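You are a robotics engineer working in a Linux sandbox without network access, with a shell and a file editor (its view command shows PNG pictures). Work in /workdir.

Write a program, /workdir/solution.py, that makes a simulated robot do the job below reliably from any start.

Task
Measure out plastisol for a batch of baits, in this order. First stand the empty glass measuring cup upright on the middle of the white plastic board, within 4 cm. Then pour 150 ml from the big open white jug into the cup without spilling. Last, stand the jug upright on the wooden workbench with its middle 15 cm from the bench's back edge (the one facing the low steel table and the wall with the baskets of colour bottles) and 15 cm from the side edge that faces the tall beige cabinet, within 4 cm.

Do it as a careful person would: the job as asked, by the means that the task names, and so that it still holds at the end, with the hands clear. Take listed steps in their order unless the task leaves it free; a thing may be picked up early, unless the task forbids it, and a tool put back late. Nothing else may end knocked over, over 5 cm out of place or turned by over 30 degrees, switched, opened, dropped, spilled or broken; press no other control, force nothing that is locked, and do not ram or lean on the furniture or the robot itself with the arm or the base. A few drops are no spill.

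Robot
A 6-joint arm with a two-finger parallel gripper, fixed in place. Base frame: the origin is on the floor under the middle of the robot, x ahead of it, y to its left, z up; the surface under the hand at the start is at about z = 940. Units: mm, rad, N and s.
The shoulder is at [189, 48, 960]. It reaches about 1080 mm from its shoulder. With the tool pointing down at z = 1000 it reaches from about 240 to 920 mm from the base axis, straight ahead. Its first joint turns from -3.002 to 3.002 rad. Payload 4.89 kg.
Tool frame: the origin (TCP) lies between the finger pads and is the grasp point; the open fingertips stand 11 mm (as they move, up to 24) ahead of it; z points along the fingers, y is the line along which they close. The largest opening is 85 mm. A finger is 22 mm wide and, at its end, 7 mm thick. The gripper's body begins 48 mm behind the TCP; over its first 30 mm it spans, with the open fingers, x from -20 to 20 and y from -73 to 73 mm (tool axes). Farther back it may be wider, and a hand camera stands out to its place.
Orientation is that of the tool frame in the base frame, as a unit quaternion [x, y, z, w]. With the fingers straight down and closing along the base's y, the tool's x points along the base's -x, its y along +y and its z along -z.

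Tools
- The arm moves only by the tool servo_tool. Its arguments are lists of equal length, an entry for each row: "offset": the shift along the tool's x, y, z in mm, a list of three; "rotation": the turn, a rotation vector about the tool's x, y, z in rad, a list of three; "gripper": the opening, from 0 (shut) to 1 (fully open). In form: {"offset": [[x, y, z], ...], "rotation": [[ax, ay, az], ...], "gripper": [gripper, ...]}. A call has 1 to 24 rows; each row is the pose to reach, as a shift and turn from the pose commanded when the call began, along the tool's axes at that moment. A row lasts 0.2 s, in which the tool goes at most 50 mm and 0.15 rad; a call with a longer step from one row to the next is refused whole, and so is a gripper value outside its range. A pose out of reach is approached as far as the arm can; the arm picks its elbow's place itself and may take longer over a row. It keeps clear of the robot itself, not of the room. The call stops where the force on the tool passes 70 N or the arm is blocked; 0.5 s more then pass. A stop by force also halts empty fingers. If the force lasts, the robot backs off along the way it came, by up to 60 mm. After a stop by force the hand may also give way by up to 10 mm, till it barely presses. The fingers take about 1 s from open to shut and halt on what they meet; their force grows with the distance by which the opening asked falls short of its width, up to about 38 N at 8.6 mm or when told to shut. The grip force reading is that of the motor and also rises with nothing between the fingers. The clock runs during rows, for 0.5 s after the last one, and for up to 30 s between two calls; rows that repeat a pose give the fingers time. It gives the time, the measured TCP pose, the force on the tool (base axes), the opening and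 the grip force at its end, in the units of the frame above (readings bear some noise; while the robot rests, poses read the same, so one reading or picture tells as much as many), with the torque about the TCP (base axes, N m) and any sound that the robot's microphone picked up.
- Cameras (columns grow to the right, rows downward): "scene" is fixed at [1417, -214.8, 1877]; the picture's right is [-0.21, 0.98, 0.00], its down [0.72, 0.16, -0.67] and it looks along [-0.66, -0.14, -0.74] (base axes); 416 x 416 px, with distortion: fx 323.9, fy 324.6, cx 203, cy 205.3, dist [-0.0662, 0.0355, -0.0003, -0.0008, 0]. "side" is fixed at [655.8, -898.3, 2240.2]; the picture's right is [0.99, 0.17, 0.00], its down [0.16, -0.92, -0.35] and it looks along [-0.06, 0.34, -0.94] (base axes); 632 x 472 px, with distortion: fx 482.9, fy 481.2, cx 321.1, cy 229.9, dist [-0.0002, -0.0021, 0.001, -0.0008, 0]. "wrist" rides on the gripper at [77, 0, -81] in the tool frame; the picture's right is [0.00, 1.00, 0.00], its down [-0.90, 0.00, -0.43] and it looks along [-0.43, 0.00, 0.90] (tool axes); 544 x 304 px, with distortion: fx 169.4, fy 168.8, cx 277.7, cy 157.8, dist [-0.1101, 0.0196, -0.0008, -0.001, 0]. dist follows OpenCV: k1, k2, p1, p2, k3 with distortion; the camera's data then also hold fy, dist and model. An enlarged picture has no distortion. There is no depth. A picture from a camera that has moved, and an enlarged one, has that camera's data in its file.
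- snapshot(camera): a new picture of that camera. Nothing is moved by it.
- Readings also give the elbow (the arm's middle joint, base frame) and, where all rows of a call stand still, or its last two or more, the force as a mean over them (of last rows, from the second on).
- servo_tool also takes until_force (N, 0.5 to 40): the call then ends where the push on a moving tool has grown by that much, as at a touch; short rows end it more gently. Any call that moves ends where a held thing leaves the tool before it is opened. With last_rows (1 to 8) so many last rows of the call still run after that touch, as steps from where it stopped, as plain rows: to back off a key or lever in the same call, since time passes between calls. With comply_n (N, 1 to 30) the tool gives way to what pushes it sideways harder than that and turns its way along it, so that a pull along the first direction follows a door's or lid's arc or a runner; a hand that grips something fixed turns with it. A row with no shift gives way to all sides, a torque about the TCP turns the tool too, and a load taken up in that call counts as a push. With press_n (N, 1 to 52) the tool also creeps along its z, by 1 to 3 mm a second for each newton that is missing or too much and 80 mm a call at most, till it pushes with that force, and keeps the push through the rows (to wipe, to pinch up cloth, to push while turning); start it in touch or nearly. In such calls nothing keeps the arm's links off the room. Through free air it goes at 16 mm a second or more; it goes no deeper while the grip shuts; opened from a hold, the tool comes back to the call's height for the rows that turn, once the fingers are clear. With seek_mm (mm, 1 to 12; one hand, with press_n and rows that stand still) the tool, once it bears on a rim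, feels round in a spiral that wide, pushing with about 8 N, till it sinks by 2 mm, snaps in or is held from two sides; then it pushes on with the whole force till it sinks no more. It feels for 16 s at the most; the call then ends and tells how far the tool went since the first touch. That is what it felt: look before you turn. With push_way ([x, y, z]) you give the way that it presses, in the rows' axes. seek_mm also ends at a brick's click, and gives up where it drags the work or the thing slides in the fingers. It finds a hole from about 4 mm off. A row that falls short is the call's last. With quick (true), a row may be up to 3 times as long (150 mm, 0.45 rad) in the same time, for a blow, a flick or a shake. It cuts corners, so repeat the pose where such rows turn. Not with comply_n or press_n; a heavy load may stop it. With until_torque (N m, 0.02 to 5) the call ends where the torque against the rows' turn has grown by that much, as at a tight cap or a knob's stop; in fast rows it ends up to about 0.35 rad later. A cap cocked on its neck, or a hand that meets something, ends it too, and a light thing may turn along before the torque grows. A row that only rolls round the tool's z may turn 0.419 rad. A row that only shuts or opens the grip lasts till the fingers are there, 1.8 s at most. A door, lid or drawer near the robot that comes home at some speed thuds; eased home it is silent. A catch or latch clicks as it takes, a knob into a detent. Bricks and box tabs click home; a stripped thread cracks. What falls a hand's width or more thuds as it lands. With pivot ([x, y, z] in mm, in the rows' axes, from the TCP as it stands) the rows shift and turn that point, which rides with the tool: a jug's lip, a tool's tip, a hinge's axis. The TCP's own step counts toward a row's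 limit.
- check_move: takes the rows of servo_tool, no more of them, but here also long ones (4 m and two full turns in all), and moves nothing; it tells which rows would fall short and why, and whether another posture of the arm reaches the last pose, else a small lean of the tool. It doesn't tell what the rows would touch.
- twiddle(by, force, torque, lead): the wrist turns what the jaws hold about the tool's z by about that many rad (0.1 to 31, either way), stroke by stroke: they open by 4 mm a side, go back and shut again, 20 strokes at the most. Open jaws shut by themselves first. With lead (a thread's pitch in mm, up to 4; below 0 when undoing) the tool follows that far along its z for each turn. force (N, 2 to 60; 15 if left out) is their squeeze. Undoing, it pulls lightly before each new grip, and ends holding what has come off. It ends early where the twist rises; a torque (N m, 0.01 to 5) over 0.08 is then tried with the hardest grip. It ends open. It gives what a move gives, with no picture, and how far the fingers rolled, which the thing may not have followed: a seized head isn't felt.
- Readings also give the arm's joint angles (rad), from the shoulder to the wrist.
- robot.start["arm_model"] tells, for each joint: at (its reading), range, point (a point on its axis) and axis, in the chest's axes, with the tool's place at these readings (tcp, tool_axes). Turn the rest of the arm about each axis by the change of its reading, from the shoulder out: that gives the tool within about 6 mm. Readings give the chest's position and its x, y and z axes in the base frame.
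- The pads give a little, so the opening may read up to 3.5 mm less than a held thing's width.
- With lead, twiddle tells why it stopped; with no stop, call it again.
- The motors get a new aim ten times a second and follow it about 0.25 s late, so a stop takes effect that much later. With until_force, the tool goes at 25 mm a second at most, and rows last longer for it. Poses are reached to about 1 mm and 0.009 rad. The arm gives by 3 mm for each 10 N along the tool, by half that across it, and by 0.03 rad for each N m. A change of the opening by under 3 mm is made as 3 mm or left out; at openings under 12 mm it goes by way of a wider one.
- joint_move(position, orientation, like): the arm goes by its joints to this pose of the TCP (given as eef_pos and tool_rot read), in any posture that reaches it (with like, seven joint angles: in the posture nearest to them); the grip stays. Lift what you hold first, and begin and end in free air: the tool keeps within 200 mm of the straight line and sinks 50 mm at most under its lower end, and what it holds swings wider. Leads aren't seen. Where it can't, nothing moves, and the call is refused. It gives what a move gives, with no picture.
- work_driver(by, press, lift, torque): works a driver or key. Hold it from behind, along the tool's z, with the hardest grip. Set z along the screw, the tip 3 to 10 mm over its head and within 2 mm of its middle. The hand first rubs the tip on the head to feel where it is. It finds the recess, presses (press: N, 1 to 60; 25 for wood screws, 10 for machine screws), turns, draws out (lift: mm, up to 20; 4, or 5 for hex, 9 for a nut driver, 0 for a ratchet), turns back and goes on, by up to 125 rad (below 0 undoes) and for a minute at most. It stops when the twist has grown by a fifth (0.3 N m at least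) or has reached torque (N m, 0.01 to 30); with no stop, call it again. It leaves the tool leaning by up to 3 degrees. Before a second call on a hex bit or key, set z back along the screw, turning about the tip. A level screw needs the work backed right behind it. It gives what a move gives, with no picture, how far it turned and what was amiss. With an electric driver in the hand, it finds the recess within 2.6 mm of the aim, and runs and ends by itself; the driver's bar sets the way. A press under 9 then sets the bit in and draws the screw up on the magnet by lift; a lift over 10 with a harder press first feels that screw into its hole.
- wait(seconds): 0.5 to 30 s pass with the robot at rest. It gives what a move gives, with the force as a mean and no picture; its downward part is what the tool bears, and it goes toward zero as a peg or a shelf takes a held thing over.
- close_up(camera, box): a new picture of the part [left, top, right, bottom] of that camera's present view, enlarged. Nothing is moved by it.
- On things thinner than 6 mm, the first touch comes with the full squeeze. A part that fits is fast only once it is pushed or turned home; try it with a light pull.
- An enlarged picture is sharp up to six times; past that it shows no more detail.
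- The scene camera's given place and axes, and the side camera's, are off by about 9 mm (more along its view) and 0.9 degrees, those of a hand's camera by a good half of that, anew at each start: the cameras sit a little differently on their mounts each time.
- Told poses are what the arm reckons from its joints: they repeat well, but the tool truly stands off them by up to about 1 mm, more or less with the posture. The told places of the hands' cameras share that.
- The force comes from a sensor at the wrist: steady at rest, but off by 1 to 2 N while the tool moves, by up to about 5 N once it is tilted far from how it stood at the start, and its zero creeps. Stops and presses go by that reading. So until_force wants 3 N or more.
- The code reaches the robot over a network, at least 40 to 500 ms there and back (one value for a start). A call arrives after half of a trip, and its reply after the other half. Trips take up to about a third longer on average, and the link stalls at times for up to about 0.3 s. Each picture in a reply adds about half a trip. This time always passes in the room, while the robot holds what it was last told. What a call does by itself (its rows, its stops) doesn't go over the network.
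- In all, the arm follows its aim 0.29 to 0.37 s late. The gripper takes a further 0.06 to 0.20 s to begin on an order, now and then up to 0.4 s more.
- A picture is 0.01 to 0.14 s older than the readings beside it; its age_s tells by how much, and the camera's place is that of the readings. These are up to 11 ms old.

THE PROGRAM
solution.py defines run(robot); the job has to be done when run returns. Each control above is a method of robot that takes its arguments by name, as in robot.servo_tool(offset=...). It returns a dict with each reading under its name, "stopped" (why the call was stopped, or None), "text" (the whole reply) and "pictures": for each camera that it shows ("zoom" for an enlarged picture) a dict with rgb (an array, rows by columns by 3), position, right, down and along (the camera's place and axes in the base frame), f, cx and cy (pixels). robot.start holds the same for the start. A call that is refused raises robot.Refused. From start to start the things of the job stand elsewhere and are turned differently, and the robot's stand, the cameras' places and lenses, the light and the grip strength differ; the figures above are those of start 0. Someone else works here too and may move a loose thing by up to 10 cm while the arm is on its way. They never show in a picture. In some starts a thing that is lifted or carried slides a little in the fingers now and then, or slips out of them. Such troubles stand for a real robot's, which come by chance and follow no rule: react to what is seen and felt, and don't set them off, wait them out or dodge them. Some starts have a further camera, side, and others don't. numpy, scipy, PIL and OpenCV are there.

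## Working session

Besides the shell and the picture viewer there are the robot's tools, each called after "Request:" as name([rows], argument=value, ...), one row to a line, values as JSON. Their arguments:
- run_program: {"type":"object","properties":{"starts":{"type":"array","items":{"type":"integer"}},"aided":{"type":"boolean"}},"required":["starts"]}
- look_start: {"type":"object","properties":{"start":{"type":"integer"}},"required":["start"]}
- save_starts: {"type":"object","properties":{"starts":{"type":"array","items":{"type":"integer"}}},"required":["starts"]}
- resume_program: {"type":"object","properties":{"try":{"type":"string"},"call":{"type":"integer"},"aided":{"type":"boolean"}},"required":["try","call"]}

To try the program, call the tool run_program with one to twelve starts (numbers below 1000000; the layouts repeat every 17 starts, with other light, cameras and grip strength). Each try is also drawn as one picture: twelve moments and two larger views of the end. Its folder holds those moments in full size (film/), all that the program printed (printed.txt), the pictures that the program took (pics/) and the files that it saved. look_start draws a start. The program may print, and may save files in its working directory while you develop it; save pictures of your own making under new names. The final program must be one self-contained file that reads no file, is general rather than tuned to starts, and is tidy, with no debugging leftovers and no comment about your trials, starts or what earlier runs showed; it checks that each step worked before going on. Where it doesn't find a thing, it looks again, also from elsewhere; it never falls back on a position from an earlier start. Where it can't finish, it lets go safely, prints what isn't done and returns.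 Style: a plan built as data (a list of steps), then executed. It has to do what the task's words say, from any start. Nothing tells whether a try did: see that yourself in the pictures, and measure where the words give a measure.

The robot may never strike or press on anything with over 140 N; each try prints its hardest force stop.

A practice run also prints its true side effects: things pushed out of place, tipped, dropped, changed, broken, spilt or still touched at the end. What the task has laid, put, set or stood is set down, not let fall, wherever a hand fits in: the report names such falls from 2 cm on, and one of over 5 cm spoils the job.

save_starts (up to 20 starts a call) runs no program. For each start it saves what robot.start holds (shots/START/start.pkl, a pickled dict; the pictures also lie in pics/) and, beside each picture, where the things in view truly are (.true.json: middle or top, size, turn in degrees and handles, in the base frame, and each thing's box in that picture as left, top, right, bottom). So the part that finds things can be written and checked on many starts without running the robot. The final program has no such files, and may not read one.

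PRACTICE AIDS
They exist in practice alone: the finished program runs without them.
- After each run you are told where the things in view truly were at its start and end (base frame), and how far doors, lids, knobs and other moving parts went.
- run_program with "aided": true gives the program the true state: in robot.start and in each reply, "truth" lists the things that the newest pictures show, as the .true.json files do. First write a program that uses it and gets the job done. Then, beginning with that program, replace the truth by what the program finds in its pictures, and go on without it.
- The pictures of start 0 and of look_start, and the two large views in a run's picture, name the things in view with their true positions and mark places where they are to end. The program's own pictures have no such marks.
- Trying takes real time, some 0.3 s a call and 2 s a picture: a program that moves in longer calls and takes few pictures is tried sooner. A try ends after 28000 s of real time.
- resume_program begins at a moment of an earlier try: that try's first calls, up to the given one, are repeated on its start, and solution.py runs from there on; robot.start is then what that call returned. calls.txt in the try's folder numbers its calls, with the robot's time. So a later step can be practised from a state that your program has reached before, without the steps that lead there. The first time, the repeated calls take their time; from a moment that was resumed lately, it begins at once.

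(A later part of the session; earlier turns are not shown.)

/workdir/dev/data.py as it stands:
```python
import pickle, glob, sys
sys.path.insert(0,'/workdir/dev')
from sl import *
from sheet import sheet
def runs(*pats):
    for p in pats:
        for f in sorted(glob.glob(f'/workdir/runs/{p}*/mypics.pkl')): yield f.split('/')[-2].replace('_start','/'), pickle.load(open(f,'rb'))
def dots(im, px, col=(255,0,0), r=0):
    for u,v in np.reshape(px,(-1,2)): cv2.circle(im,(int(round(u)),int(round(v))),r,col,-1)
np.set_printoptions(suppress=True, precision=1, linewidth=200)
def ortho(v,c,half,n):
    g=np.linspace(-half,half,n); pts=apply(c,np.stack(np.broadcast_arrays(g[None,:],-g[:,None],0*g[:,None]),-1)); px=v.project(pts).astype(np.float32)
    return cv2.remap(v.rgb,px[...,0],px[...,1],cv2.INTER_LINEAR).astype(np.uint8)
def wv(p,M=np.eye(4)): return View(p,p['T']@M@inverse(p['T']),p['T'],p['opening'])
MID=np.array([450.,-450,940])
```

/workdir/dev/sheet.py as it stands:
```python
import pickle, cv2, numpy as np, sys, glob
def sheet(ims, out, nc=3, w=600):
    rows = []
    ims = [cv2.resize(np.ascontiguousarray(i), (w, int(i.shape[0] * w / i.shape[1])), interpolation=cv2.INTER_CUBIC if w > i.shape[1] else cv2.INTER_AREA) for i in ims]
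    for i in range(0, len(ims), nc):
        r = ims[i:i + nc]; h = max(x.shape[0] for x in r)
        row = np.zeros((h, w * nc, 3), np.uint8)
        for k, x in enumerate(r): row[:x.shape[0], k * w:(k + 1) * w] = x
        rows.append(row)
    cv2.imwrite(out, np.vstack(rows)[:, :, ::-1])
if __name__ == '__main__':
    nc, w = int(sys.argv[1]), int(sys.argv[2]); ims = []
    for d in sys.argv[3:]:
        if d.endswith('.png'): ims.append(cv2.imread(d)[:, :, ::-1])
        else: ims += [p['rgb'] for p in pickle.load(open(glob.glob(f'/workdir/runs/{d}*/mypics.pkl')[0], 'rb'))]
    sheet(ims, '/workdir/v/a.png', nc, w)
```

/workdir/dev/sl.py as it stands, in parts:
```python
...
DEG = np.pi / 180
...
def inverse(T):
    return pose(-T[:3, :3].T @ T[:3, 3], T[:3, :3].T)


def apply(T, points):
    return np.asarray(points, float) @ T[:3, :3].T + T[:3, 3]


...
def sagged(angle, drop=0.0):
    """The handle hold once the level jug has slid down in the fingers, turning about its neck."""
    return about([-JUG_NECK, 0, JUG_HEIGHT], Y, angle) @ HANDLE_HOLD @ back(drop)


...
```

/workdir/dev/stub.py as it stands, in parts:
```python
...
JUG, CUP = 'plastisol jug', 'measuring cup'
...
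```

```bash
cd /workdir && grep -h -A5 "^def hook" dev/*.py | head -8; tail -c 700 dev/e9.py; for f in $(grep -l "TRIAL\|^shut" runs/0[012]*/printed.txt | head -7); do echo "== $f"; cut -c1-135 $f | head -22; done
```

```text
def hook(side, gam, al, s, h=224):
    c = np.array([-58.5 + (h - 224) * 0.287, 0, h]); t = unit([0.287, 0, 1]); m = np.cross(Y, t)
    z0 = np.sin(gam * DEG) * m + side * np.cos(gam * DEG) * Y
    z = np.cos(al * DEG) * z0 - np.sin(al * DEG) * t
    return facing(c - (24 - s) * z, z, t)
def move_jug(a, P, yaw):
--
def hook(side, gam, al, s, h=224):
), (-18, 222))] + [(66.5, 0, 226, 16), (72.5, 0, 202, 14), (74, 0, 150, 10)]:
        J = true_jug(a.truth); G = facing([-r, y, h], [np.cos(al * DEG), 0, -np.sin(al * DEG)], Z)
        (a.to if first else a.go)(J @ G @ pose([0, 0, -62 if y else -40])); first = False
        f0 = np.array(a.wait(1)['mean force'])
        a.go(J @ G @ pose([0, 0, -19]), v=3); f = a.wait(2)['mean force'] - f0
        H = np.array(a.truth[JUG]['handles'][0]); J2 = true_jug(a.truth); J2[:3, 3] += H - apply(J2, [-58, 0, 226])
        print(round(r), y, h, (inverse(J2 @ G) @ a.T)[:3, 3].round(1), (f @ a.T[:3, :3]).round(1), a.truth[JUG]['tilt'])
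        a.go(J @ G @ pose([0, 0, -62 if y else -40]), v=8); a.wait(1)
== runs/006_start8/printed.txt
start 1.5 [385.9, -43.2, 1349.0] pitch 89.9 [-0.01, 0.0, 0.02] [0.03, 0.03, 0.0] 85.1 0.0 [474.0, -336.0, 1084.0] 0 12.0
pre 11.3 [372.9, -357.1, 1184.7] pitch 30.2 [-1.68, 0.6, 0.97] [-0.05, 0.0, -0.09] 85.1 0.0 [474.0, -336.0, 1084.0] 0 12.0
pre 12.9 [372.9, -357.1, 1184.7] pitch 30.2 [-1.7, 0.6, 0.93] [-0.06, 0.02, -0.11] 85.1 0.1 [474.0, -336.0, 1084.0] 0 12.0
pre 18.4 [372.9, -357.1, 1184.7] pitch 30.2 [-1.65, 0.57, 0.96] [-0.04, 0.01, -0.09] 85.1 0.1 [474.0, -336.0, 1084.0] 0 12.0
pre 39.0 [372.9, -357.1, 1184.7] pitch 30.2 [-1.63, 0.55, 0.99] [-0.08, 0.05, -0.12] 85.1 0.1 [474.0, -336.0, 1084.0] 0 12.0
at 42.7 [414.6, -348.2, 1161.4] pitch 30.3 [-3.41, -0.5, 4.0] [-0.03, 0.0, -0.06] 42.5 0.9 [477.0, -335.0, 1084.0] 0 12.0
shut 46.4 [414.8, -348.3, 1160.3] pitch 29.9 [-2.64, 1.03, 1.41] [-0.08, 0.06, 0.02] 16.6 41.5 [481.0, -334.0, 1084.0] 0 13.0
up 50.2 [415.6, -348.6, 1219.3] pitch 30.4 [-1.13, 0.59, -4.28] [-0.12, 0.36, -0.12] 16.6 41.8 [481.0, -334.0, 1143.0] 1 13.0
up 55.8 [415.6, -348.6, 1219.3] pitch 30.4 [-1.11, 0.57, -4.29] [-0.11, 0.33, -0.13] 16.6 42.1 [481.0, -334.0, 1142.0] 1 13.0
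tilt10 59.2 [415.6, -349.5, 1219.9] pitch 40.0 [-0.49, 0.66, -4.1] [-0.14, 0.3, -0.06] 16.6 42.3 [467.0, -338.0, 1133.0] 10 12.0
tilt20 62.5 [415.3, -347.4, 1219.2] pitch 50.2 [-0.31, 0.26, -4.36] [-0.06, 0.11, 0.02] 16.6 42.1 [452.0, -339.0, 1124.0] 20 13.0
tilt30 65.7 [416.2, -349.2, 1219.7] pitch 60.5 [-0.8, 0.08, -4.46] [0.01, -0.12, 0.02] 16.6 42.0 [435.0, -344.0, 1119.0] 31 13.0
tilt40 69.2 [415.2, -348.9, 1218.8] pitch 70.4 [-0.21, 0.27, -4.69] [-0.01, -0.19, -0.01] 16.6 42.6 [417.0, -347.0, 1117.0] 41 13.0
tilt50 72.4 [416.0, -347.7, 1219.7] pitch 80.2 [-0.23, -0.06, -4.99] [0.08, -0.31, 0.0] 16.6 41.9 [401.0, -350.0, 1119.0] 50 13.0
tilt30 76.6 [415.5, -349.3, 1220.0] pitch 61.2 [-0.43, 0.53, -4.46] [-0.01, -0.09, -0.01] 16.6 41.8 [433.0, -344.0, 1119.0] 31 13.0
tilt0 81.7 [415.5, -348.9, 1218.7] pitch 29.9 [-1.86, 0.32, -3.96] [-0.13, 0.33, -0.07] 16.6 42.3 [482.0, -334.0, 1142.0] 0 13.0
down 86.5 [415.3, -347.5, 1160.5] pitch 29.8 [-1.6, 1.71, 0.4] [-0.14, 0.06, -0.04] 16.6 41.6 [482.0, -333.0, 1084.0] 0 13.0
off 91.2 [373.7, -357.4, 1184.4] pitch 30.3 [-1.41, 0.59, 0.94] [-0.07, 0.04, -0.14] 50.7 0.0 [482.0, -333.0, 1084.0] 0 13.0
== runs/009_start6/printed.txt
at 9.9 [0.72, 0.32, 0.6] [-0.06, 0.1, 0.02] 38.3 [320.0, -500.0, 998.0] 0 0.0
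shut 13.6 [1.14, 0.25, 2.95] [0.42, 0.01, 0.0] 4.9 [313.0, -502.0, 999.0] 0 6.0
up 17.1 [0.24, 0.3, -5.94] [-0.31, 0.04, 0.0] 4.9 [313.0, -504.0, 1043.0] 4 7.0
over 24.5 [0.23, -0.12, -4.98] [-0.01, 0.27, 0.01] 4.0 [721.0, -354.0, 1031.0] 3 -64.0
STOP stopped in row 8: the force on the tool changed by as much as was asked; the commanded pose now lies on the row's line, as far alo
down 28.4 [0.42, 0.23, -3.95] [-0.05, 0.18, -0.01] 4.0 [723.0, -354.0, 1011.0] 3 -64.0
off 33.0 [0.26, -0.07, 0.11] [-0.04, 0.06, 0.0] 34.0 [721.0, -355.0, 1009.0] 0 -65.0
SHORT time: 38.5
eef_pos: [331.5, -341.3, 1306.0]
tool_rot: [0.915, 0.157, 0.371, -0.02]
contact_force: [1.3, 0.3, 0.1]
wrist_torque: [0.01, 0.16, 0.03]
opening: 50.8
gripper_force: 0.1
joint angles: [-1.639, -0.225, 0.0, 1.45, 0.958, 0.848, 1.063]
elbow: [73.1, 94.0, 1374.0]
out of reach, approached as far as the arm can: row 13 (row 13: the arm would meet the robot's body; short by 6.0 mm and 0.07 rad)
joints allow a turn about the tool's z of: [1.92, -4.014]
chest position: [-0.0, 0.1, 960.0]
chest axes: [[1.0, 0.0, 0.0], [0.0, 1.0, 0.0], [0.0, 0.0, 1.0]]
pre 41.6 [1.04, 0.99, 0.07] [-0.03, 0.1, -0.09] 50.8 [407.0, -336.0, 1084.0] 0 3.0
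at 45.4 [0.64, 0.47, -0.26] [0.02, 0.06, -0.02] 50.8 [407.0, -336.0, 1084.0] 0 3.0
== runs/012_start10/printed.txt
no ik
pre -0.38 [-0.17, 0.16, 0.16] 85.2 0.0 [-21. -19. 204.] 0
at 0.11 [-0.2, 0.05, 0.19] 85.2 0.0 [-43. -15. 191.] 0
shut 0.09 [-0.17, 0.03, 0.16] 0.0 28.7 [-43. -15. 191.] 0
up 0.1 [-0.23, 0.15, 0.24] 0.0 28.3 [-55. -13. 184.] 0
30 -0.01 [-0.18, 0.11, 0.22] 0.0 29.0 [-55. -19. 180.] 0
50 0.16 [-0.18, 0.09, 0.22] 0.0 28.8 [-55. -23. 178.] 0
Traceback (most recent call last):
  File "solution.py", line 156, in run
    a.go(p0, turn(z, -np.radians(th)) @ R0, w=0.04, v=10); rep(th, 3)
    ~~~~^^^^^^^^^^^^^^^^^^^^^^^^^^^^^^^^^^^^^^^^^^^^^^^^^
  File "solution.py", line 50, in go
    return s.rows([(p0 + (p - p0) * t, R0 @ Rot.from_rotvec(rv * t).as_matrix()) for t in np.arange(1, n + 1) / n], **kw)
           ~~~~~~^^^^^^^^^^^^^^^^^^^^^^^^^^^^^^^^^^^^^^^^^^^^^^^^^^^^^^^^^^^^^^^^^^^^^^^^^^^^^^^^^^^^^^^^^^^^^^^^^^^^^^^^
  File "solution.py", line 39, in rows
    r = s.robot.servo_tool(offset=[(R0.T @ (p - p0)).tolist() for p, R in ch],
== runs/012_start6/printed.txt
no ik
pre -2.31 [0.1, 0.24, 0.2] 85.1 0.2 [-130.   -0.   58.] 0
at -2.56 [0.09, 0.32, 0.22] 85.1 0.2 [-129.    0.    6.] 0
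shut 12.78 [0.11, 0.37, 0.21] 37.6 36.2 [-132.    0.    6.] 0
up -7.85 [0.05, 0.28, 0.2] 37.6 35.8 [-133.    1.    6.] 0
30 -7.47 [-0.15, 0.18, 0.24] 37.6 35.6 [-133.    0.    6.] 15
50 -7.48 [-0.16, 0.21, 0.17] 37.6 36.0 [-133.    0.    6.] 15
60 -7.46 [-0.15, 0.17, 0.19] 37.6 36.3 [-133.    0.    6.] 15
70 -7.45 [-0.16, 0.25, 0.23] 37.6 36.7 [-133.    0.    6.] 15
Traceback (most recent call last):
  File "solution.py", line 156, in run
    a.go(p0, turn(z, -np.radians(th)) @ R0, w=0.04, v=10); rep(th, 3)
    ~~~~^^^^^^^^^^^^^^^^^^^^^^^^^^^^^^^^^^^^^^^^^^^^^^^^^
  File "solution.py", line 50, in go
    return s.rows([(p0 + (p - p0) * t, R0 @ Rot.from_rotvec(rv * t).as_matrix()) for t in np.arange(1, n + 1) / n], **kw)
           ~~~~~~^^^^^^^^^^^^^^^^^^^^^^^^^^^^^^^^^^^^^^^^^^^^^^^^^^^^^^^^^^^^^^^^^^^^^^^^^^^^^^^^^^^^^^^^^^^^^^^^^^^^^^^^
  File "solution.py", line 39, in rows
    r = s.robot.servo_tool(offset=[(R0.T @ (p - p0)).tolist() for p, R in ch],
== runs/015_start11/printed.txt
no ik
pre -3.98 [0.51, 0.02, -0.04] 85.0 0.1 [-133.   14.   40.] 0
at -4.1 [0.54, 0.02, -0.1] 85.0 0.2 [-133.   15.  -10.] 0
shut 6.38 [0.6, -0.23, -0.01] 37.4 21.0 [-133.    5.   -7.] 3
up -10.53 [0.64, 0.08, -0.06] 37.4 19.8 [-133.    2.   -5.] 1
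30 -10.26 [0.53, 0.59, -0.05] 37.4 20.3 [-135.   -7.   -2.] 26
STOP stopped in row 6: the held thing left the tool; the commanded pose is 
50 -4.31 [0.56, 0.03, -0.04] 0.0 16.8 [-167.  -69.   -2.] 0
60 -4.28 [0.54, 0.04, -0.1] 0.0 16.8 [-137. -117.   -2.] 0
70 -4.03 [0.49, 0.04, 0.02] 0.0 16.8 [-115. -139.   -2.] 0
80 -4.04 [0.53, 0.04, -0.05] 0.0 16.9 [ -89. -157.   -2.] 0
90 -4.37 [0.58, 0.04, -0.06] 0.0 17.3 [ -60. -170.   -3.] 0
80 -4.32 [0.61, 0.04, -0.05] 0.0 16.7 [ -89. -158.   -2.] 0
0 -4.1 [0.48, 0.03, -0.04] 0.0 16.7 [-170.   60.   -4.] 0
== runs/015_start5/printed.txt
no ik
pre 2.86 [-0.45, 0.11, 0.36] 85.2 0.0 [-134.    2.   57.] 0
at 2.85 [-0.47, 0.12, 0.29] 85.2 0.0 [-132.    2.    7.] 0
shut 2.84 [-0.47, 0.13, 0.31] 37.5 22.6 [-133.   -0.    7.] 0
up -2.85 [-0.39, 0.12, 0.26] 37.5 22.5 [-133.   -0.    6.] 0
30 -2.19 [-0.52, 0.55, 0.36] 37.5 22.2 [-134.   -5.    7.] 27
50 2.41 [-0.41, 0.11, 0.46] 0.0 17.5 [-194.  -62.    9.] 0
STOP stopped in row 1: the held thing left the tool; the commanded pose is 
60 2.65 [-0.5, 0.12, 0.23] 0.0 17.1 [-193.  -64.    9.] 0
70 3.05 [-0.46, 0.11, 0.38] 0.0 17.4 [-161. -125.   10.] 0
80 2.64 [-0.44, 0.11, 0.33] 0.0 17.2 [-137. -151.   11.] 0
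90 2.43 [-0.42, 0.12, 0.3] 0.0 17.9 [-110. -172.   11.] 0
80 2.81 [-0.44, 0.13, 0.3] 0.0 17.2 [-136. -151.   11.] 0
0 2.63 [-0.44, 0.11, 0.24] 0.0 17.3 [-173.  109.   10.] 0
== runs/018_start11/printed.txt
pre -0.58 [-0.06, -0.19, 0.02] 24.6 0.0 [[-37, 62, 117], [2, 0, 51]] 0
at 9.06 [-0.23, -0.15, 0.01] 24.2 0.1 [[-35, 65, 83], [5, 2, 17]] 0
shut 8.74 [-0.32, -0.14, -0.1] 17.2 20.8 [[-35, 62, 82], [5, -1, 17]] 0
up -7.1 [0.15, -0.2, 0.0] 19.1 20.8 [[-63, 59, 82], [-16, -2, 20]] 8
30 -7.31 [-0.26, -0.31, -0.09] 18.3 20.5 [[-52, 61, 91], [-15, 0, 22]] 29
50 -7.82 [-0.31, -0.27, -0.21] 18.7 21.3 [[-23, 77, 91], [-11, 1, 28]] 32
60 -8.06 [-0.41, -0.23, -0.29] 18.7 20.9 [[-15, 79, 92], [-10, 1, 30]] 39
70 -8.44 [-0.39, -0.22, -0.26] 18.7 20.8 [[-4, 79, 93], [-9, 2, 32]] 43
80 -5.83 [-0.06, -0.25, -0.3] 19.1 21.0 [[20, 82, 90], [-4, 3, 34]] 42
90 -6.03 [-0.02, -0.29, -0.36] 19.1 20.9 [[35, 83, 86], [0, 4, 36]] 44
80 -0.57 [0.23, -0.42, -0.27] 18.3 20.6 [[23, 79, 94], [-2, 3, 36]] 43
0 -6.34 [0.17, 0.05, 0.06] 17.6 21.4 [[-60, 38, 105], [-16, 0, 23]] 6
```

```bash
cd /workdir/dev && cat > s2.py <<'EOF'
from data import *
ss=np.arange(-16,30,.25)*DEG; xs=np.array([apply(inverse(sagged(s)),[-2,0,144]) for s in ss])
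for f in sorted(glob.glob('../runs/0[3456789]*/log.pkl'),key=lambda f:int(f.split('start')[1].split('/')[0])):
    n=f.split('/')[-2]
    if int(n[:3])<int(sys.argv[1]): continue
    L=pickle.load(open(f,'rb')); o=[]; last=None; T0=None
    for l in L:
        if l['opening'] is not None: op=l['opening']; g=l['gripper_force']
        if JUG not in l['truth']: continue
        t=l['truth'][JUG]; fresh=t!=last; last=t
        if l['name'] in('snapshot','close_up') and 12<op<22 and fresh and l['tag'] in('hold','empty','back'):
            c,h=apply(inverse(l['T']),[t['centre'],t['handles'][0]]); k=np.argmin(abs(xs[:,0]-c[0])); o.append((l['tag'][0],ss[k]/DEG,c[2]-xs[k,2])); gg=g
    if o and max(x[1] for x in o)>3.5: print(n[:3],n[9:],'g%.0f'%gg,' '.join('%s%.0f,%.0f'%x for x in o))
    elif o: print(n[9:],'quiet',end='; ')
EOF
python3 s2.py 38
```

```text
038 20 g44 h4,-7 h4,-7 h4,-7
052 21 g22 h2,1 h7,1 h11,1
039 21 g23 h7,2 e8,2 h8,1 h8,2
038 22 g38 h3,-5 h7,-7 h10,-6
038 23 g24 h4,-7 h4,-7 h8,-8 e12,-7 b14,-8 h14,-8
039 23 g23 h7,4 h8,4 h8,4 e8,4 b8,4 h8,4 h8,4 h11,5
24 quiet; 038 25 g44 h4,-5 h7,-6 h7,-6 e6,-6 b10,-8
039 26 g32 h9,1 b11,1 h11,1 h12,1
039 27 g26 h2,3 h6,3 h6,2 e6,2 b6,2
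038 28 g32 h3,-6 h4,-7 h4,-7 h4,-8 b4,-7 h4,-7
039 29 g27 h4,3 h4,3 e4,3 b3,2 h3,2 h4,4
038 30 g22 h5,-6 e5,-6 h5,-7
039 31 g26 h4,-11 h6,-12 h6,-12 e6,-12 b6,-12 h6,-12 h8,-12 h8,-11
051 31 g26 h2,0 h3,0 h3,0 h8,3
038 32 g25 h7,-2 h12,-2 e11,-2 b12,-1
039 32 g24 h4,1 h5,2 b4,1 h5,1 h5,2
33 quiet; 34 quiet; 35 quiet; 041 36 g30 h5,1 h9,1 h8,-0 h9,1
37 quiet; 041 38 g26 h6,4 h6,4 h7,4 h7,4
39 quiet; 40 quiet; 41 quiet; 42 quiet; 42 quiet; 051 105 g23 h2,1 h8,1 h19,1
046 105 g23 h5,0 h6,1 h15,3
052 105 g23 h4,-1 h13,1
122 quiet; 052 122 g36 h2,1 h4,0 e4,0 h4,1 h5,1
046 122 g35 h2,-1 h6,-1 e5,-1 h7,-1
052 128 g40 h6,3 h11,1 h11,3 h12,2
046 128 g39 h3,1 h10,1 h12,0 h20,2
051 128 g40 h2,0 h5,0 h4,-1 h5,-1
133 quiet; 133 quiet; 046 137 g32 h2,-0 h2,-0 h3,0 h3,0 h10,1
052 140 g30 h4,-0 h8,2 b8,2
141 quiet; 052 141 g33 h2,1 h6,1 b12,-0 h12,1
052 153 g29 h2,-0 h7,-0
158 quiet; 158 quiet; 051 170 g22 h7,1 h7,2 h8,1 h8,2
052 170 g22 h2,-0 h4,1 h4,1 h4,1
189 quiet; 051 190 g42 h2,-1 h2,-0 h2,-1 h6,-1 h6,-1
196 quiet; 
```

```bash
cd /workdir; ls; wc -l src/*; cat mk.sh; ls dev; ls -d runs/* 2>/dev/null | tail -20
```

```text
dev
mk.sh
mont.py
pics
runs
shots
solution.py
src
start0
tab.py
v
  108 src/10_geometry.py
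  202 src/20_arm.py
  103 src/30_hand.py
   94 src/35_things.py
   75 src/40_views.py
  215 src/50_finding.py
  168 src/60_gauge.py
  405 src/70_job.py
  126 src/80_pour.py
   81 src/90_plan.py
 1577 total
#!/bin/bash
cd /workdir; cat src/*.py dev/stub.py > dev/sl.py
if [ -z "$1" ]; then cat src/*.py > solution.py; else cat dev/sl.py dev/$1.py > solution.py; fi
an14.py
an30.py
an39.py
an8.py
b1.py
b2.py
b3.py
base.py
d1.py
d2.py
d3.py
d4.py
data.py
e1.py
e10.py
e11.py
e12.py
e13.py
e14.py
e15.py
e16.py
e17.py
e18.py
e19.py
e2.py
e20.py
e21.py
e3.py
e4.py
e5.py
e6.py
e7.py
e8.py
e9.py
ed.py
fake.py
fit8.py
fit9.py
g1.py
g2.py
kin.py
lib.py
lim.pkl
lim2.pkl
mm.pkl
old_arm.py
pick.py
plot.py
prof.py
r1.py
r2.py
r3.py
s1.py
s2.py
sheet.py
sl.py
stub.py
surv.py
surveys.pkl
t1.py
t2.py
t3.py
t4.py
t5.py
t6.py
t7.py
t8.py
v1.py
v10.py
v11.py
v2.py
v3.py
v4.py
v5.py
v6.py
v7.py
v8.py
v9.py
x.py
xl.py
runs/051_start141
runs/051_start158
runs/051_start170
runs/051_start189
runs/051_start190
runs/051_start196
runs/051_start21
runs/051_start31
runs/052_start105
runs/052_start122
runs/052_start128
runs/052_start133
runs/052_start137
runs/052_start140
runs/052_start141
runs/052_start153
runs/052_start158
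runs/052_start170
runs/052_start21
runs/052_start42
```

```bash
cd /workdir; cat src/10_geometry.py src/20_arm.py src/30_hand.py src/35_things.py
```

```text
"""Measures out plastisol: the cup onto the board, 150 ml from the jug into it, the jug to its place.

The hand camera finds the things. The fixed camera and the wrist's force sensor meter the pour.
The steps are listed in PLAN, at the end of the file.
"""
import time
from collections import Counter, namedtuple
from itertools import combinations, product

import cv2
import numpy as np
from scipy import ndimage, optimize
from scipy.spatial.transform import Rotation

X, Y, Z = np.eye(3)
DEG = np.pi / 180


class Trouble(Exception):
    """A step did not work."""


# ---------------------------------------------------------------- poses (4 x 4, mm)

def unit(v):
    v = np.asarray(v, float)
    return v / np.linalg.norm(v, axis=-1, keepdims=True)


def heading(angle):
    return np.stack([np.cos(angle), np.sin(angle), np.zeros_like(angle, float)], -1)


def bearing(v):
    return np.arctan2(v[1], v[0])


def wrap(angle):
    return (angle + np.pi) % (2 * np.pi) - np.pi


def pose(position=(0, 0, 0), axes=np.eye(3)):
    T = np.eye(4)
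    T[:3, :3], T[:3, 3] = axes, position
    return T


def turn(axis, angle):
    return pose(axes=Rotation.from_rotvec(unit(axis) * angle).as_matrix())


def facing(position, z, x_hint):
    """The pose with this z axis whose x axis is nearest to the hint."""
    z = unit(z)
    x = unit(x_hint - z * np.dot(x_hint, z))
    return pose(position, np.column_stack([x, np.cross(z, x), z]))


def standing(position, yaw):
    return pose(position) @ turn(Z, yaw)


def inverse(T):
    return pose(-T[:3, :3].T @ T[:3, 3], T[:3, :3].T)


def apply(T, points):
    return np.asarray(points, float) @ T[:3, :3].T + T[:3, 3]


def rotvec(T):
    return Rotation.from_matrix(T[:3, :3]).as_rotvec()


def twist(shift, vector):
    return pose(shift, Rotation.from_rotvec(vector).as_matrix())


def yaw_of(T):
    return np.arctan2(T[1, 0], T[0, 0])


def tilt_of(T):
    return np.arccos(np.clip(T[2, 2], -1, 1))


def gap(A, B):
    """Distance and angle between two poses."""
    D = inverse(A) @ B
    return np.linalg.norm(D[:3, 3]), np.linalg.norm(rotvec(D))


def farness(A, B):
    return np.dot(gap(A, B), [1, 150])


def partway(A, B, share):
    D = inverse(A) @ B
    return A @ twist(D[:3, 3] * share, rotvec(D) * share)


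def line(A, B, mm, rad):
    """Poses from A (left out) straight to B, no farther apart than mm and rad."""
    distance, angle = gap(A, B)
    count = max(1, int(np.ceil(max(distance / mm, angle / rad))))
    return [partway(A, B, k / count) for k in range(1, count + 1)]


# ---------------------------------------------------------------- the arm

SHOULDER = np.array([60.0, 0.0, 960.0])
UPPER_ARM, FOREARM, WRIST_OFFSET, WRIST_LINK, HAND_LENGTH = 425.0, 392.0, 134.0, 100.0, 242.0
JOINT_LOW = np.array([-2.0, -0.9, 0.12, -1.10, -2.55, -2.98])
JOINT_HIGH = np.array([0.5, 1.7, 2.6, 4.70, 2.55, 2.98])
FULL_OPENING = 85.0
CAMERA_ON_TOOL = facing([77, 0, -81], [-0.43, 0, 0.903], X)


def arm_points(q):
    """Sideways axis, elbow, first wrist joint and tool pose for joint angles (..., 6)."""
    q = np.asarray(q, float)
    out, side = heading(q[..., 0]), heading(q[..., 0] + np.pi / 2)

    def lean(angle):
        return np.sin(angle)[..., None] * out + np.cos(angle)[..., None] * Z

    pitch = q[..., 1] + q[..., 2] - q[..., 3]
    elbow = SHOULDER + UPPER_ARM * lean(q[..., 1])
    wrist = elbow + FOREARM * lean(q[..., 1] + q[..., 2])
    link = lean(pitch + np.pi / 2)
    z = np.cos(q[..., 4:5]) * side - np.sin(q[..., 4:5]) * lean(pitch)
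    x = -np.cos(q[..., 5:6]) * link - np.sin(q[..., 5:6]) * np.cross(z, link)
    tool = np.zeros(q.shape[:-1] + (4, 4))
    tcp = wrist + WRIST_OFFSET * side + WRIST_LINK * link + HAND_LENGTH * z
    tool[..., :3, :] = np.stack([x, np.cross(z, x), z, tcp], -1)
    tool[..., 3, 3] = 1
    return side, elbow, wrist, tool


def tool_pose(q):
    return arm_points(q)[3]


def joints_for(tool, flip):
    """Joint angles for tool poses (..., 4, 4) with the wrist bent either way; NaN out of reach."""
    tool = np.asarray(tool)
    x, z = tool[..., :3, 0], tool[..., :3, 2]
    centre = tool[..., :3, 3] - HAND_LENGTH * z - SHOULDER
    with np.errstate(invalid="ignore", divide="ignore"):
        base = (np.arctan2(centre[..., 1], centre[..., 0])
                - np.arcsin(WRIST_OFFSET / np.hypot(centre[..., 0], centre[..., 1])))
        out, side = heading(base), heading(base + np.pi / 2)
        bend = flip * np.arccos(np.clip((z * side).sum(-1), -1, 1))
        link = np.cross(z, side) / np.sin(bend)[..., None]
        pitch = np.arctan2(-link[..., 2], (link * out).sum(-1))
        wrist = centre - WRIST_LINK * link
        ahead, up = (wrist * out).sum(-1), wrist[..., 2]
        elbow = np.arccos((ahead ** 2 + up ** 2 - UPPER_ARM ** 2 - FOREARM ** 2)
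                          / (2 * UPPER_ARM * FOREARM))
        shoulder = (np.arctan2(ahead, up)
                    - np.arctan2(FOREARM * np.sin(elbow), UPPER_ARM + FOREARM * np.cos(elbow)))
        nod = wrap(shoulder + elbow - pitch - 1.8) + 1.8
        roll = np.arctan2((np.cross(x, link) * z).sum(-1), -(link * x).sum(-1))
    return np.stack([base, shoulder, elbow, nod, bend, roll], -1)


def hand_balls(opening):
    """The gripper and its camera as balls (x, y, z, radius) in the tool frame."""
    half = opening / 2
    finger = [(0, half + 4, 8, 12), (0, half + 10, -15, 16), (0, 35 + half / 2, -48, 22),
              (0, 40, -78, 26)]
    body = [(0, 0, -90, 42), (0, 0, -130, 45), (77, 0, -92, 32), (45, 0, -120, 26),
            (-40, 0, -103, 26), (0, 0, -185, 46), (0, 0, -242, 60)]
    return np.array(finger + [(x, -y, z, r) for x, y, z, r in finger] + body, float)


def between(a, b, count):
    return a[:, None] + (b - a)[:, None] * np.linspace(0, 1, count)[:, None]


def box_distance(points, low, high):
    outside = np.maximum(np.subtract(low, points), points - np.asarray(high))
    return np.linalg.norm(np.maximum(outside, 0), axis=-1) + np.minimum(outside.max(-1), 0)


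def segment_distance(points, a, b):
    a, way = a[:, None], (b - a)[:, None]
    share = np.clip(((points - a) * way).sum(-1) / (way * way).sum(-1), 0, 1)
    return np.linalg.norm(points - a - share[..., None] * way, axis=-1)


class Space:
    """Tells how much room the arm has, and finds ways for it.

    boxes: (low, high) corners; posts: (x, y, radius, top); load: balls in the tool frame.
    """

    def __init__(self, boxes, posts, opening, load=()):
        self.boxes, self.posts = boxes, posts
        self.balls = np.vstack([np.reshape(load, (-1, 4)), hand_balls(opening)])

    def room(self, q):
        """The least free distance (mm) in each of these postures; below 0 where one is barred."""
        q = np.atleast_2d(q)
        reachable = np.isfinite(q).all(1)
        q = np.nan_to_num(q)
        side, elbow, wrist, tool = arm_points(q)
        upper = (SHOULDER + 138 * side, elbow + 138 * side)
        forearm = between(elbow, wrist, 9)
        hand = np.einsum("nij,kj->nki", tool[:, :3, :3], self.balls[:, :3]) + tool[:, None, :3, 3]
        points = np.concatenate([between(*upper, 7), forearm,
                                 between(wrist, wrist + WRIST_OFFSET * side, 3), hand], 1)
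        radii = np.r_[80, [60] * 5, 80, 68, [48] * 8, 62, 48, 62, self.balls[:, 3]]
        free = [box_distance(points, *box) - radii for box in self.boxes]
        for x, y, radius, top in self.posts:
            aside = np.hypot(points[..., 0] - x, points[..., 1] - y) - radius
            free.append(np.hypot(np.maximum(aside, 0), np.maximum(points[..., 2] - top, 0)) - radii)
        # The robot's own mast, head, stand and links.
        mast = ([-163, -97, 0], [-163, -97, 1500])
        head = ([-110, -118, 1490], [-40, -22, 1540])
        stand = ([-170, -200, 0], [170, 170, 830])
        outer, outer_radii = hand[:, :-2], self.balls[:-2, 3]
        free += [box_distance(forearm, *mast) - 170,
                 box_distance(forearm, *head) - [97, 97, 97, 100, 112, 120, 120, 120, 120],
                 box_distance(hand, *mast) - 125 - self.balls[:, 3],
                 box_distance(hand, *head) - 60 - self.balls[:, 3],
                 box_distance(hand, *stand) - self.balls[:, 3],
                 box_distance(hand, SHOULDER - 200 * Z, SHOULDER) - 100 - self.balls[:, 3],
                 segment_distance(outer, elbow, wrist) - 72 - outer_radii,
                 segment_distance(hand, *upper) - 90 - self.balls[:, 3],
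                 300 * (q - JOINT_LOW), 300 * (JOINT_HIGH - q)]
        return np.where(reachable, np.concatenate(free, 1).min(1), -999.0)

    def way(self, start, goal, margin=20.0, seed=0):
        """Postures that lead from start to goal by straight joint moves, or None."""
        ends = np.array([start, goal])
        slack = np.minimum(self.room(ends) - 2, margin)

        def clear(a, b):
            q = np.linspace(a, b, 2 + int(np.abs(b - a).max() / 0.04))
            near = np.abs(q[:, None] - ends).max(-1)
            return (self.room(q) >= np.minimum((slack + 25 * near).min(1), margin)).all()

        if clear(start, goal):
            return [goal]
        rng = np.random.default_rng(seed)
        trees = [[[start]], [[goal]]]
        for attempt in range(2500):
            spread = 0.25 + attempt / 600
            via = (start + (goal - start) * rng.uniform(0, 1, 6)
                   + rng.normal(0, spread, 6) * [0.5, 0.5, 0.7, 1, 1, 1])
            if self.room(via)[0] < margin:
                continue
            joined = []
            for tree in trees:
                nearest = sorted(tree, key=lambda path: np.abs(path[-1] - via).sum())[:3]
                branch = next((path for path in nearest if clear(path[-1], via)), None)
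                if branch:
                    tree.append(branch + [via])
                    joined.append(branch)
            if len(joined) == 2:
                path, short = joined[0] + [via] + joined[1][::-1], []
                while len(path) > 1:
                    far = next((k for k in range(len(path) - 1, 1, -1) if clear(path[0], path[k])), 1)
                    path = path[far:]
                    short.append(path[0])
                return short
        return None

    def allows(self, poses, flip, margin=5.0):
        """Whether the arm can run through these tool poses."""
        q = joints_for(np.array(poses), flip)
        return bool((self.room(q) >= margin).all() and (np.abs(np.diff(q, axis=0)) < 0.6).all())

    def route(self, start, goal, flip, pivot=(0, 0, 0), rise=0.0, margin=15.0, detours=300):
        """Tool poses for a short carry, at most rise higher, turning about the vertical through the pivot."""
        slack = np.minimum(self.room(joints_for(np.array([start, goal]), flip)) - 2, margin)
        if slack.min() < -15:
            return None
        spin = wrap(np.arctan2(goal[1, 1], goal[0, 1]) - np.arctan2(start[1, 1], start[0, 1]))
        rest = rotvec(inverse(start) @ turn(Z, -spin) @ goal)
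        ends = np.array([np.r_[apply(start, pivot), 0], np.r_[apply(goal, pivot), 1]])
        rng = np.random.default_rng(0)
        options = []
        for k in range(detours + 1):
            vias = ends[0] + (ends[1] - ends[0]) * np.sort(rng.uniform(0, 1, (2, 1)), 0)
            vias[:, :2] += rng.normal(0, min(15 + 0.7 * k, 100), (2, 2))
            vias[:, 2] += rng.uniform(0, rise)
            vias[:, 3] = np.sort(rng.uniform(-0.3, 1.3, 2).clip(0, 1))
            nodes = np.vstack([ends[0], vias, ends[1]]) if k else ends
            legs = np.diff(nodes, axis=0)
            lengths = np.linalg.norm(legs[:, :3], axis=1)
            for angle in (spin, spin - 2 * np.pi * np.sign(spin)):
                rows = np.maximum(lengths / 12, legs[:, 3] * np.hypot(angle, np.linalg.norm(rest)) / 0.04)
                options.append((lengths.sum() + 40 * abs(angle), angle, nodes, rows))
        for _, angle, nodes, rows in sorted(options, key=lambda option: option[0]):
            path = np.vstack([np.linspace(a, b, int(n) + 2)[1:]
                              for a, b, n in zip(nodes, nodes[1:], rows)])
            poses = np.tile(np.eye(4), (len(path), 1, 1))
            poses[:, :3, 3] = path[:, :3]
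            poses[:, :3, :3] = (Rotation.from_rotvec(path[:, 3:] * angle * Z).as_matrix()
                                @ start[:3, :3] @ Rotation.from_rotvec(path[:, 3:] * rest).as_matrix())
            poses = poses @ pose(np.negative(pivot))
            count = 0.4 * np.arange(len(path))
            needed = np.minimum(np.minimum(slack[0] + count, slack[1] + count[::-1]), margin)
            if self.allows(poses, flip, needed):
                return list(poses)
        return None


class Hand:
    """The robot's controls, in terms of tool poses in the base frame."""

    def __init__(self, robot):
        self.robot, self.readings = robot, robot.start
        self.gripper = self.last_open = min(1.0, self.opening / FULL_OPENING)

    @property
    def tool(self):
        return pose(self.readings["eef_pos"], Rotation.from_quat(self.readings["tool_rot"]).as_matrix())

    @property
    def joints(self):
        return np.delete(self.readings["joint angles"], 2)

    @property
    def opening(self):
        return self.readings["opening"]

    @property
    def time(self):
        return self.readings["time"]

    def follow(self, poses, touch=None):
        """Runs through the poses. With touch (N) it ends at a touch and tells whether it did."""
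        options = {"until_force": touch} if touch else {}
        hitches = 0
        while poses:
            rows = [inverse(self.tool) @ P for P in poses[:24]]
            self.readings = self.robot.servo_tool(offset=[row[:3, 3].tolist() for row in rows],
                                                  rotation=[rotvec(row).tolist() for row in rows],
                                                  gripper=[self.gripper] * len(rows), **options)
            stop = self.readings["stopped"]
            if stop and touch and "force" in stop:
                return True
            if stop:
                raise Trouble(stop)
            passed = len(rows)
            if "out of reach" in self.readings["text"]:
                # Where the wrist is stretched, a row may fall just short, which ends the call.
                miss, passed = min((farness(self.tool, P), k + 1) for k, P in enumerate(poses[:24]))
                hitches += 1
                if miss > 14 or hitches > 2:
                    raise Trouble("a pose was out of reach")
            poses = poses[passed:]
        return False

    def move(self, goal, mm=25, rad=0.08, touch=None):
        return self.follow(line(self.tool, goal, mm, rad), touch)

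    def sweep(self, poses, flips, pace=1.0):
        """Runs along closely spaced poses in as few rows as the arm can follow."""
        poses = [self.tool] + list(poses)
        q = joints_for(np.array(poses[1:]), flips)
        joint_steps = np.r_[0, np.abs(np.diff(q, axis=0)).max(1)]
        steps = np.array([gap(A, B) for A, B in zip(poses, poses[1:])])
        effort = np.r_[0, np.cumsum(np.c_[steps / [42, 0.135], joint_steps / 0.25].max(1))] / pace
        stops = np.linspace(0, effort[-1], 2 + int(effort[-1]))[1:]
        rows = []
        for at in np.interp(stops, effort, np.arange(len(poses))):
            k = min(int(at), len(poses) - 2)
            rows.append(partway(poses[k], poses[k + 1], at - k))
        self.follow(rows)

    def grip(self, opening):
        self.gripper = opening / FULL_OPENING
        self.last_open = self.gripper or self.last_open
        self.follow([self.tool] * 2)

    def reopen(self):
        self.grip(self.last_open * FULL_OPENING)

    def weigh(self, seconds=0.5):
        """The downward force on the resting tool."""
        self.readings = self.robot.wait(seconds=seconds)
        return -self.readings["mean force"][2]

    def travel(self, goal, space):
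        """Goes to a tool pose by joint moves, round whatever is in the way."""
        target = joints_for(goal, 1)
        way = space.way(self.joints, target) if space.room(target)[0] > -10 else None
        if way is None:
            raise Trouble("the arm finds no free way")
        for posture in way:
            legs = 1 + int(np.abs(posture - self.joints).max() / 0.9)
            for q in np.linspace(self.joints, posture, legs + 1)[1:]:
                self.go_to_posture(q)

    def go_to_posture(self, q):
        """Turns all joints evenly; by servo rows where the robot's own joint move declines."""
        goal = tool_pose(q)
        try:
            self.readings = self.robot.joint_move(
                position=goal[:3, 3].tolist(),
                orientation=Rotation.from_matrix(goal[:3, :3]).as_quat().tolist(),
                like=np.insert(q, 2, 0).tolist())
        except self.robot.Refused:
            postures = np.linspace(self.joints, q, 21)[1:]
            self.sweep(tool_pose(postures), np.sign(postures[:, 4]), pace=0.7)
        if self.readings["stopped"]:
            raise Trouble(self.readings["stopped"])


# ---------------------------------------------------------------- the things
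# A thing's frame lies in the middle of its foot, with z up and its handle towards -x.

CUP_HEIGHT, CUP_RIM_HEIGHT, CUP_RIM, CUP_FLOOR = 116.0, 108.0, 53.5, 5.0
CUP_MIDDLE = -8 * X
JUG_HEIGHT, JUG_RADIUS, JUG_NECK = 288.0, 74.5, 19.0
JUG_PROFILE = np.array([(0, 66), (8, 74.5), (175, 74.5), (200, 71), (221, 58), (250, 31),
                        (262, 19), (288, 19)])
BOARD_SIZE, BOARD_FIELD, BOARD_THICKNESS = np.array([400.0, 225.0]), np.array([290.0, 220.0]), 11.0


def ring(radius, height, count):
    return radius * heading(np.linspace(-np.pi, np.pi, count, endpoint=False)) + height * Z


CUP_BALLS = np.array([(0, 0, 58, 60), (3, 0, 100, 62), (-72, 0, 55, 20), (-70, 0, 90, 22)], float)
JUG_BALLS = np.vstack([np.c_[ring(55, 20, 12), [22] * 12],
                       [(0, 0, z, 78) for z in (78, 115, 150, 178)], (-15, 0, 245, 45)])
JUG_SKIN = np.vstack([ring(np.interp(z, *JUG_PROFILE.T), z, 24) for z in np.linspace(176, 288, 15)])
HAND_SKIN = np.vstack([ring(40, z, 24) for z in range(-100, -230, -10)]
                      + [(-55, y, z) for y in (-17, 17) for z in (-84, -122)])


def load_of(balls, hold):
    """A held thing's balls in the tool frame. A hold is the tool's pose in the thing's frame."""
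    return np.c_[apply(inverse(hold), balls[:, :3]), balls[:, 3]]


def back(distance):
    return pose(-distance * Z)


def raised(T, height):
    return pose(height * Z) @ T


def about(point, axis, angle):
    return pose(point) @ turn(axis, angle) @ pose(-np.asarray(point, float))


def rim_hold(angle, camera):
    """One finger deep inside the cup and one outside, at this angle from the spout."""
    out = heading(angle)
    down = unit(-Z - 0.09 * out)
    return facing(47 * out + CUP_HEIGHT * Z + 40 * down, down, camera * np.cross(out, Z))


def neck_hold(lean, camera):
    """The fingers on both sides of the jug's neck, clear of the handle."""
    return facing((JUG_HEIGHT + 6 * abs(lean)) * Z - 10 * lean * X, lean * X - Z, camera * X)


# Holds come in groups, the best first.
RIM_HOLDS = [[rim_hold(side * angle * DEG, camera) for side in (-1, 1) for camera in (1, -1)]
             for angle in (133, 95, 60)]
NECK_HOLDS = [[neck_hold(lean, camera) for lean in (0, 0.3, -0.3) for camera in (1, -1)]]

# Fingers from above along the handle, deep in its recess. Tilted, the jug's neck bears on the knuckles.
HANDLE_LEAN = 14 * DEG
HANDLE_HOLD = facing([-53, 0, 215], -Z - np.tan(HANDLE_LEAN) * X, -X) @ back(24)
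HANDLE_ENTRY = pose([-7, 0, 2]) @ HANDLE_HOLD


def sagged(angle, drop=0.0):
    """The handle hold once the level jug has slid down in the fingers, turning about its neck."""
    return about([-JUG_NECK, 0, JUG_HEIGHT], Y, angle) @ HANDLE_HOLD @ back(drop)


def rocked(jug, angle):
    """The jug tipped forward on the edge of its foot."""
    return jug @ about([66, 0, 8], Y, angle)


def swinging(place, tilts):
    """Tool poses that tilt the jug about a fixed TCP, so that only the wrist's bend goes through 0."""
    away = np.asarray(place) - SHOULDER
    poses = []
    for tilt in tilts:
        axes = (turn(Y, tilt) @ HANDLE_HOLD)[:3, :3]
        aside = (WRIST_OFFSET - HAND_LENGTH * axes[0, 2]) / np.hypot(away[0], away[1])
        base = np.arctan2(away[1], away[0]) - np.arcsin(min(aside, 1))
        poses.append(standing(place, base - np.pi / 2) @ pose(axes=axes))
    return poses


def pouring(cup, azimuth, tilt, roll, hold):
    """The tool pose that has the jug's lip over the cup, as low as the hand and the jug allow."""
    lip = apply(cup, CUP_HEIGHT * Z) - 4 * heading(azimuth)
    jug = standing(lip, azimuth) @ turn(Y, tilt) @ pose([1 - JUG_NECK, 0, -JUG_HEIGHT]) @ turn(Z, roll)
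    x, y, z = apply(inverse(cup), np.vstack([apply(jug, JUG_SKIN), apply(jug @ hold, HAND_SKIN)])).T
    beside = np.minimum(np.hypot(x, y) - 60, np.hypot(x - np.clip(x, -80, 55), y) - 14)
    return raised(jug, np.max(CUP_HEIGHT + 9 - z - np.maximum(beside, 0))) @ hold
```

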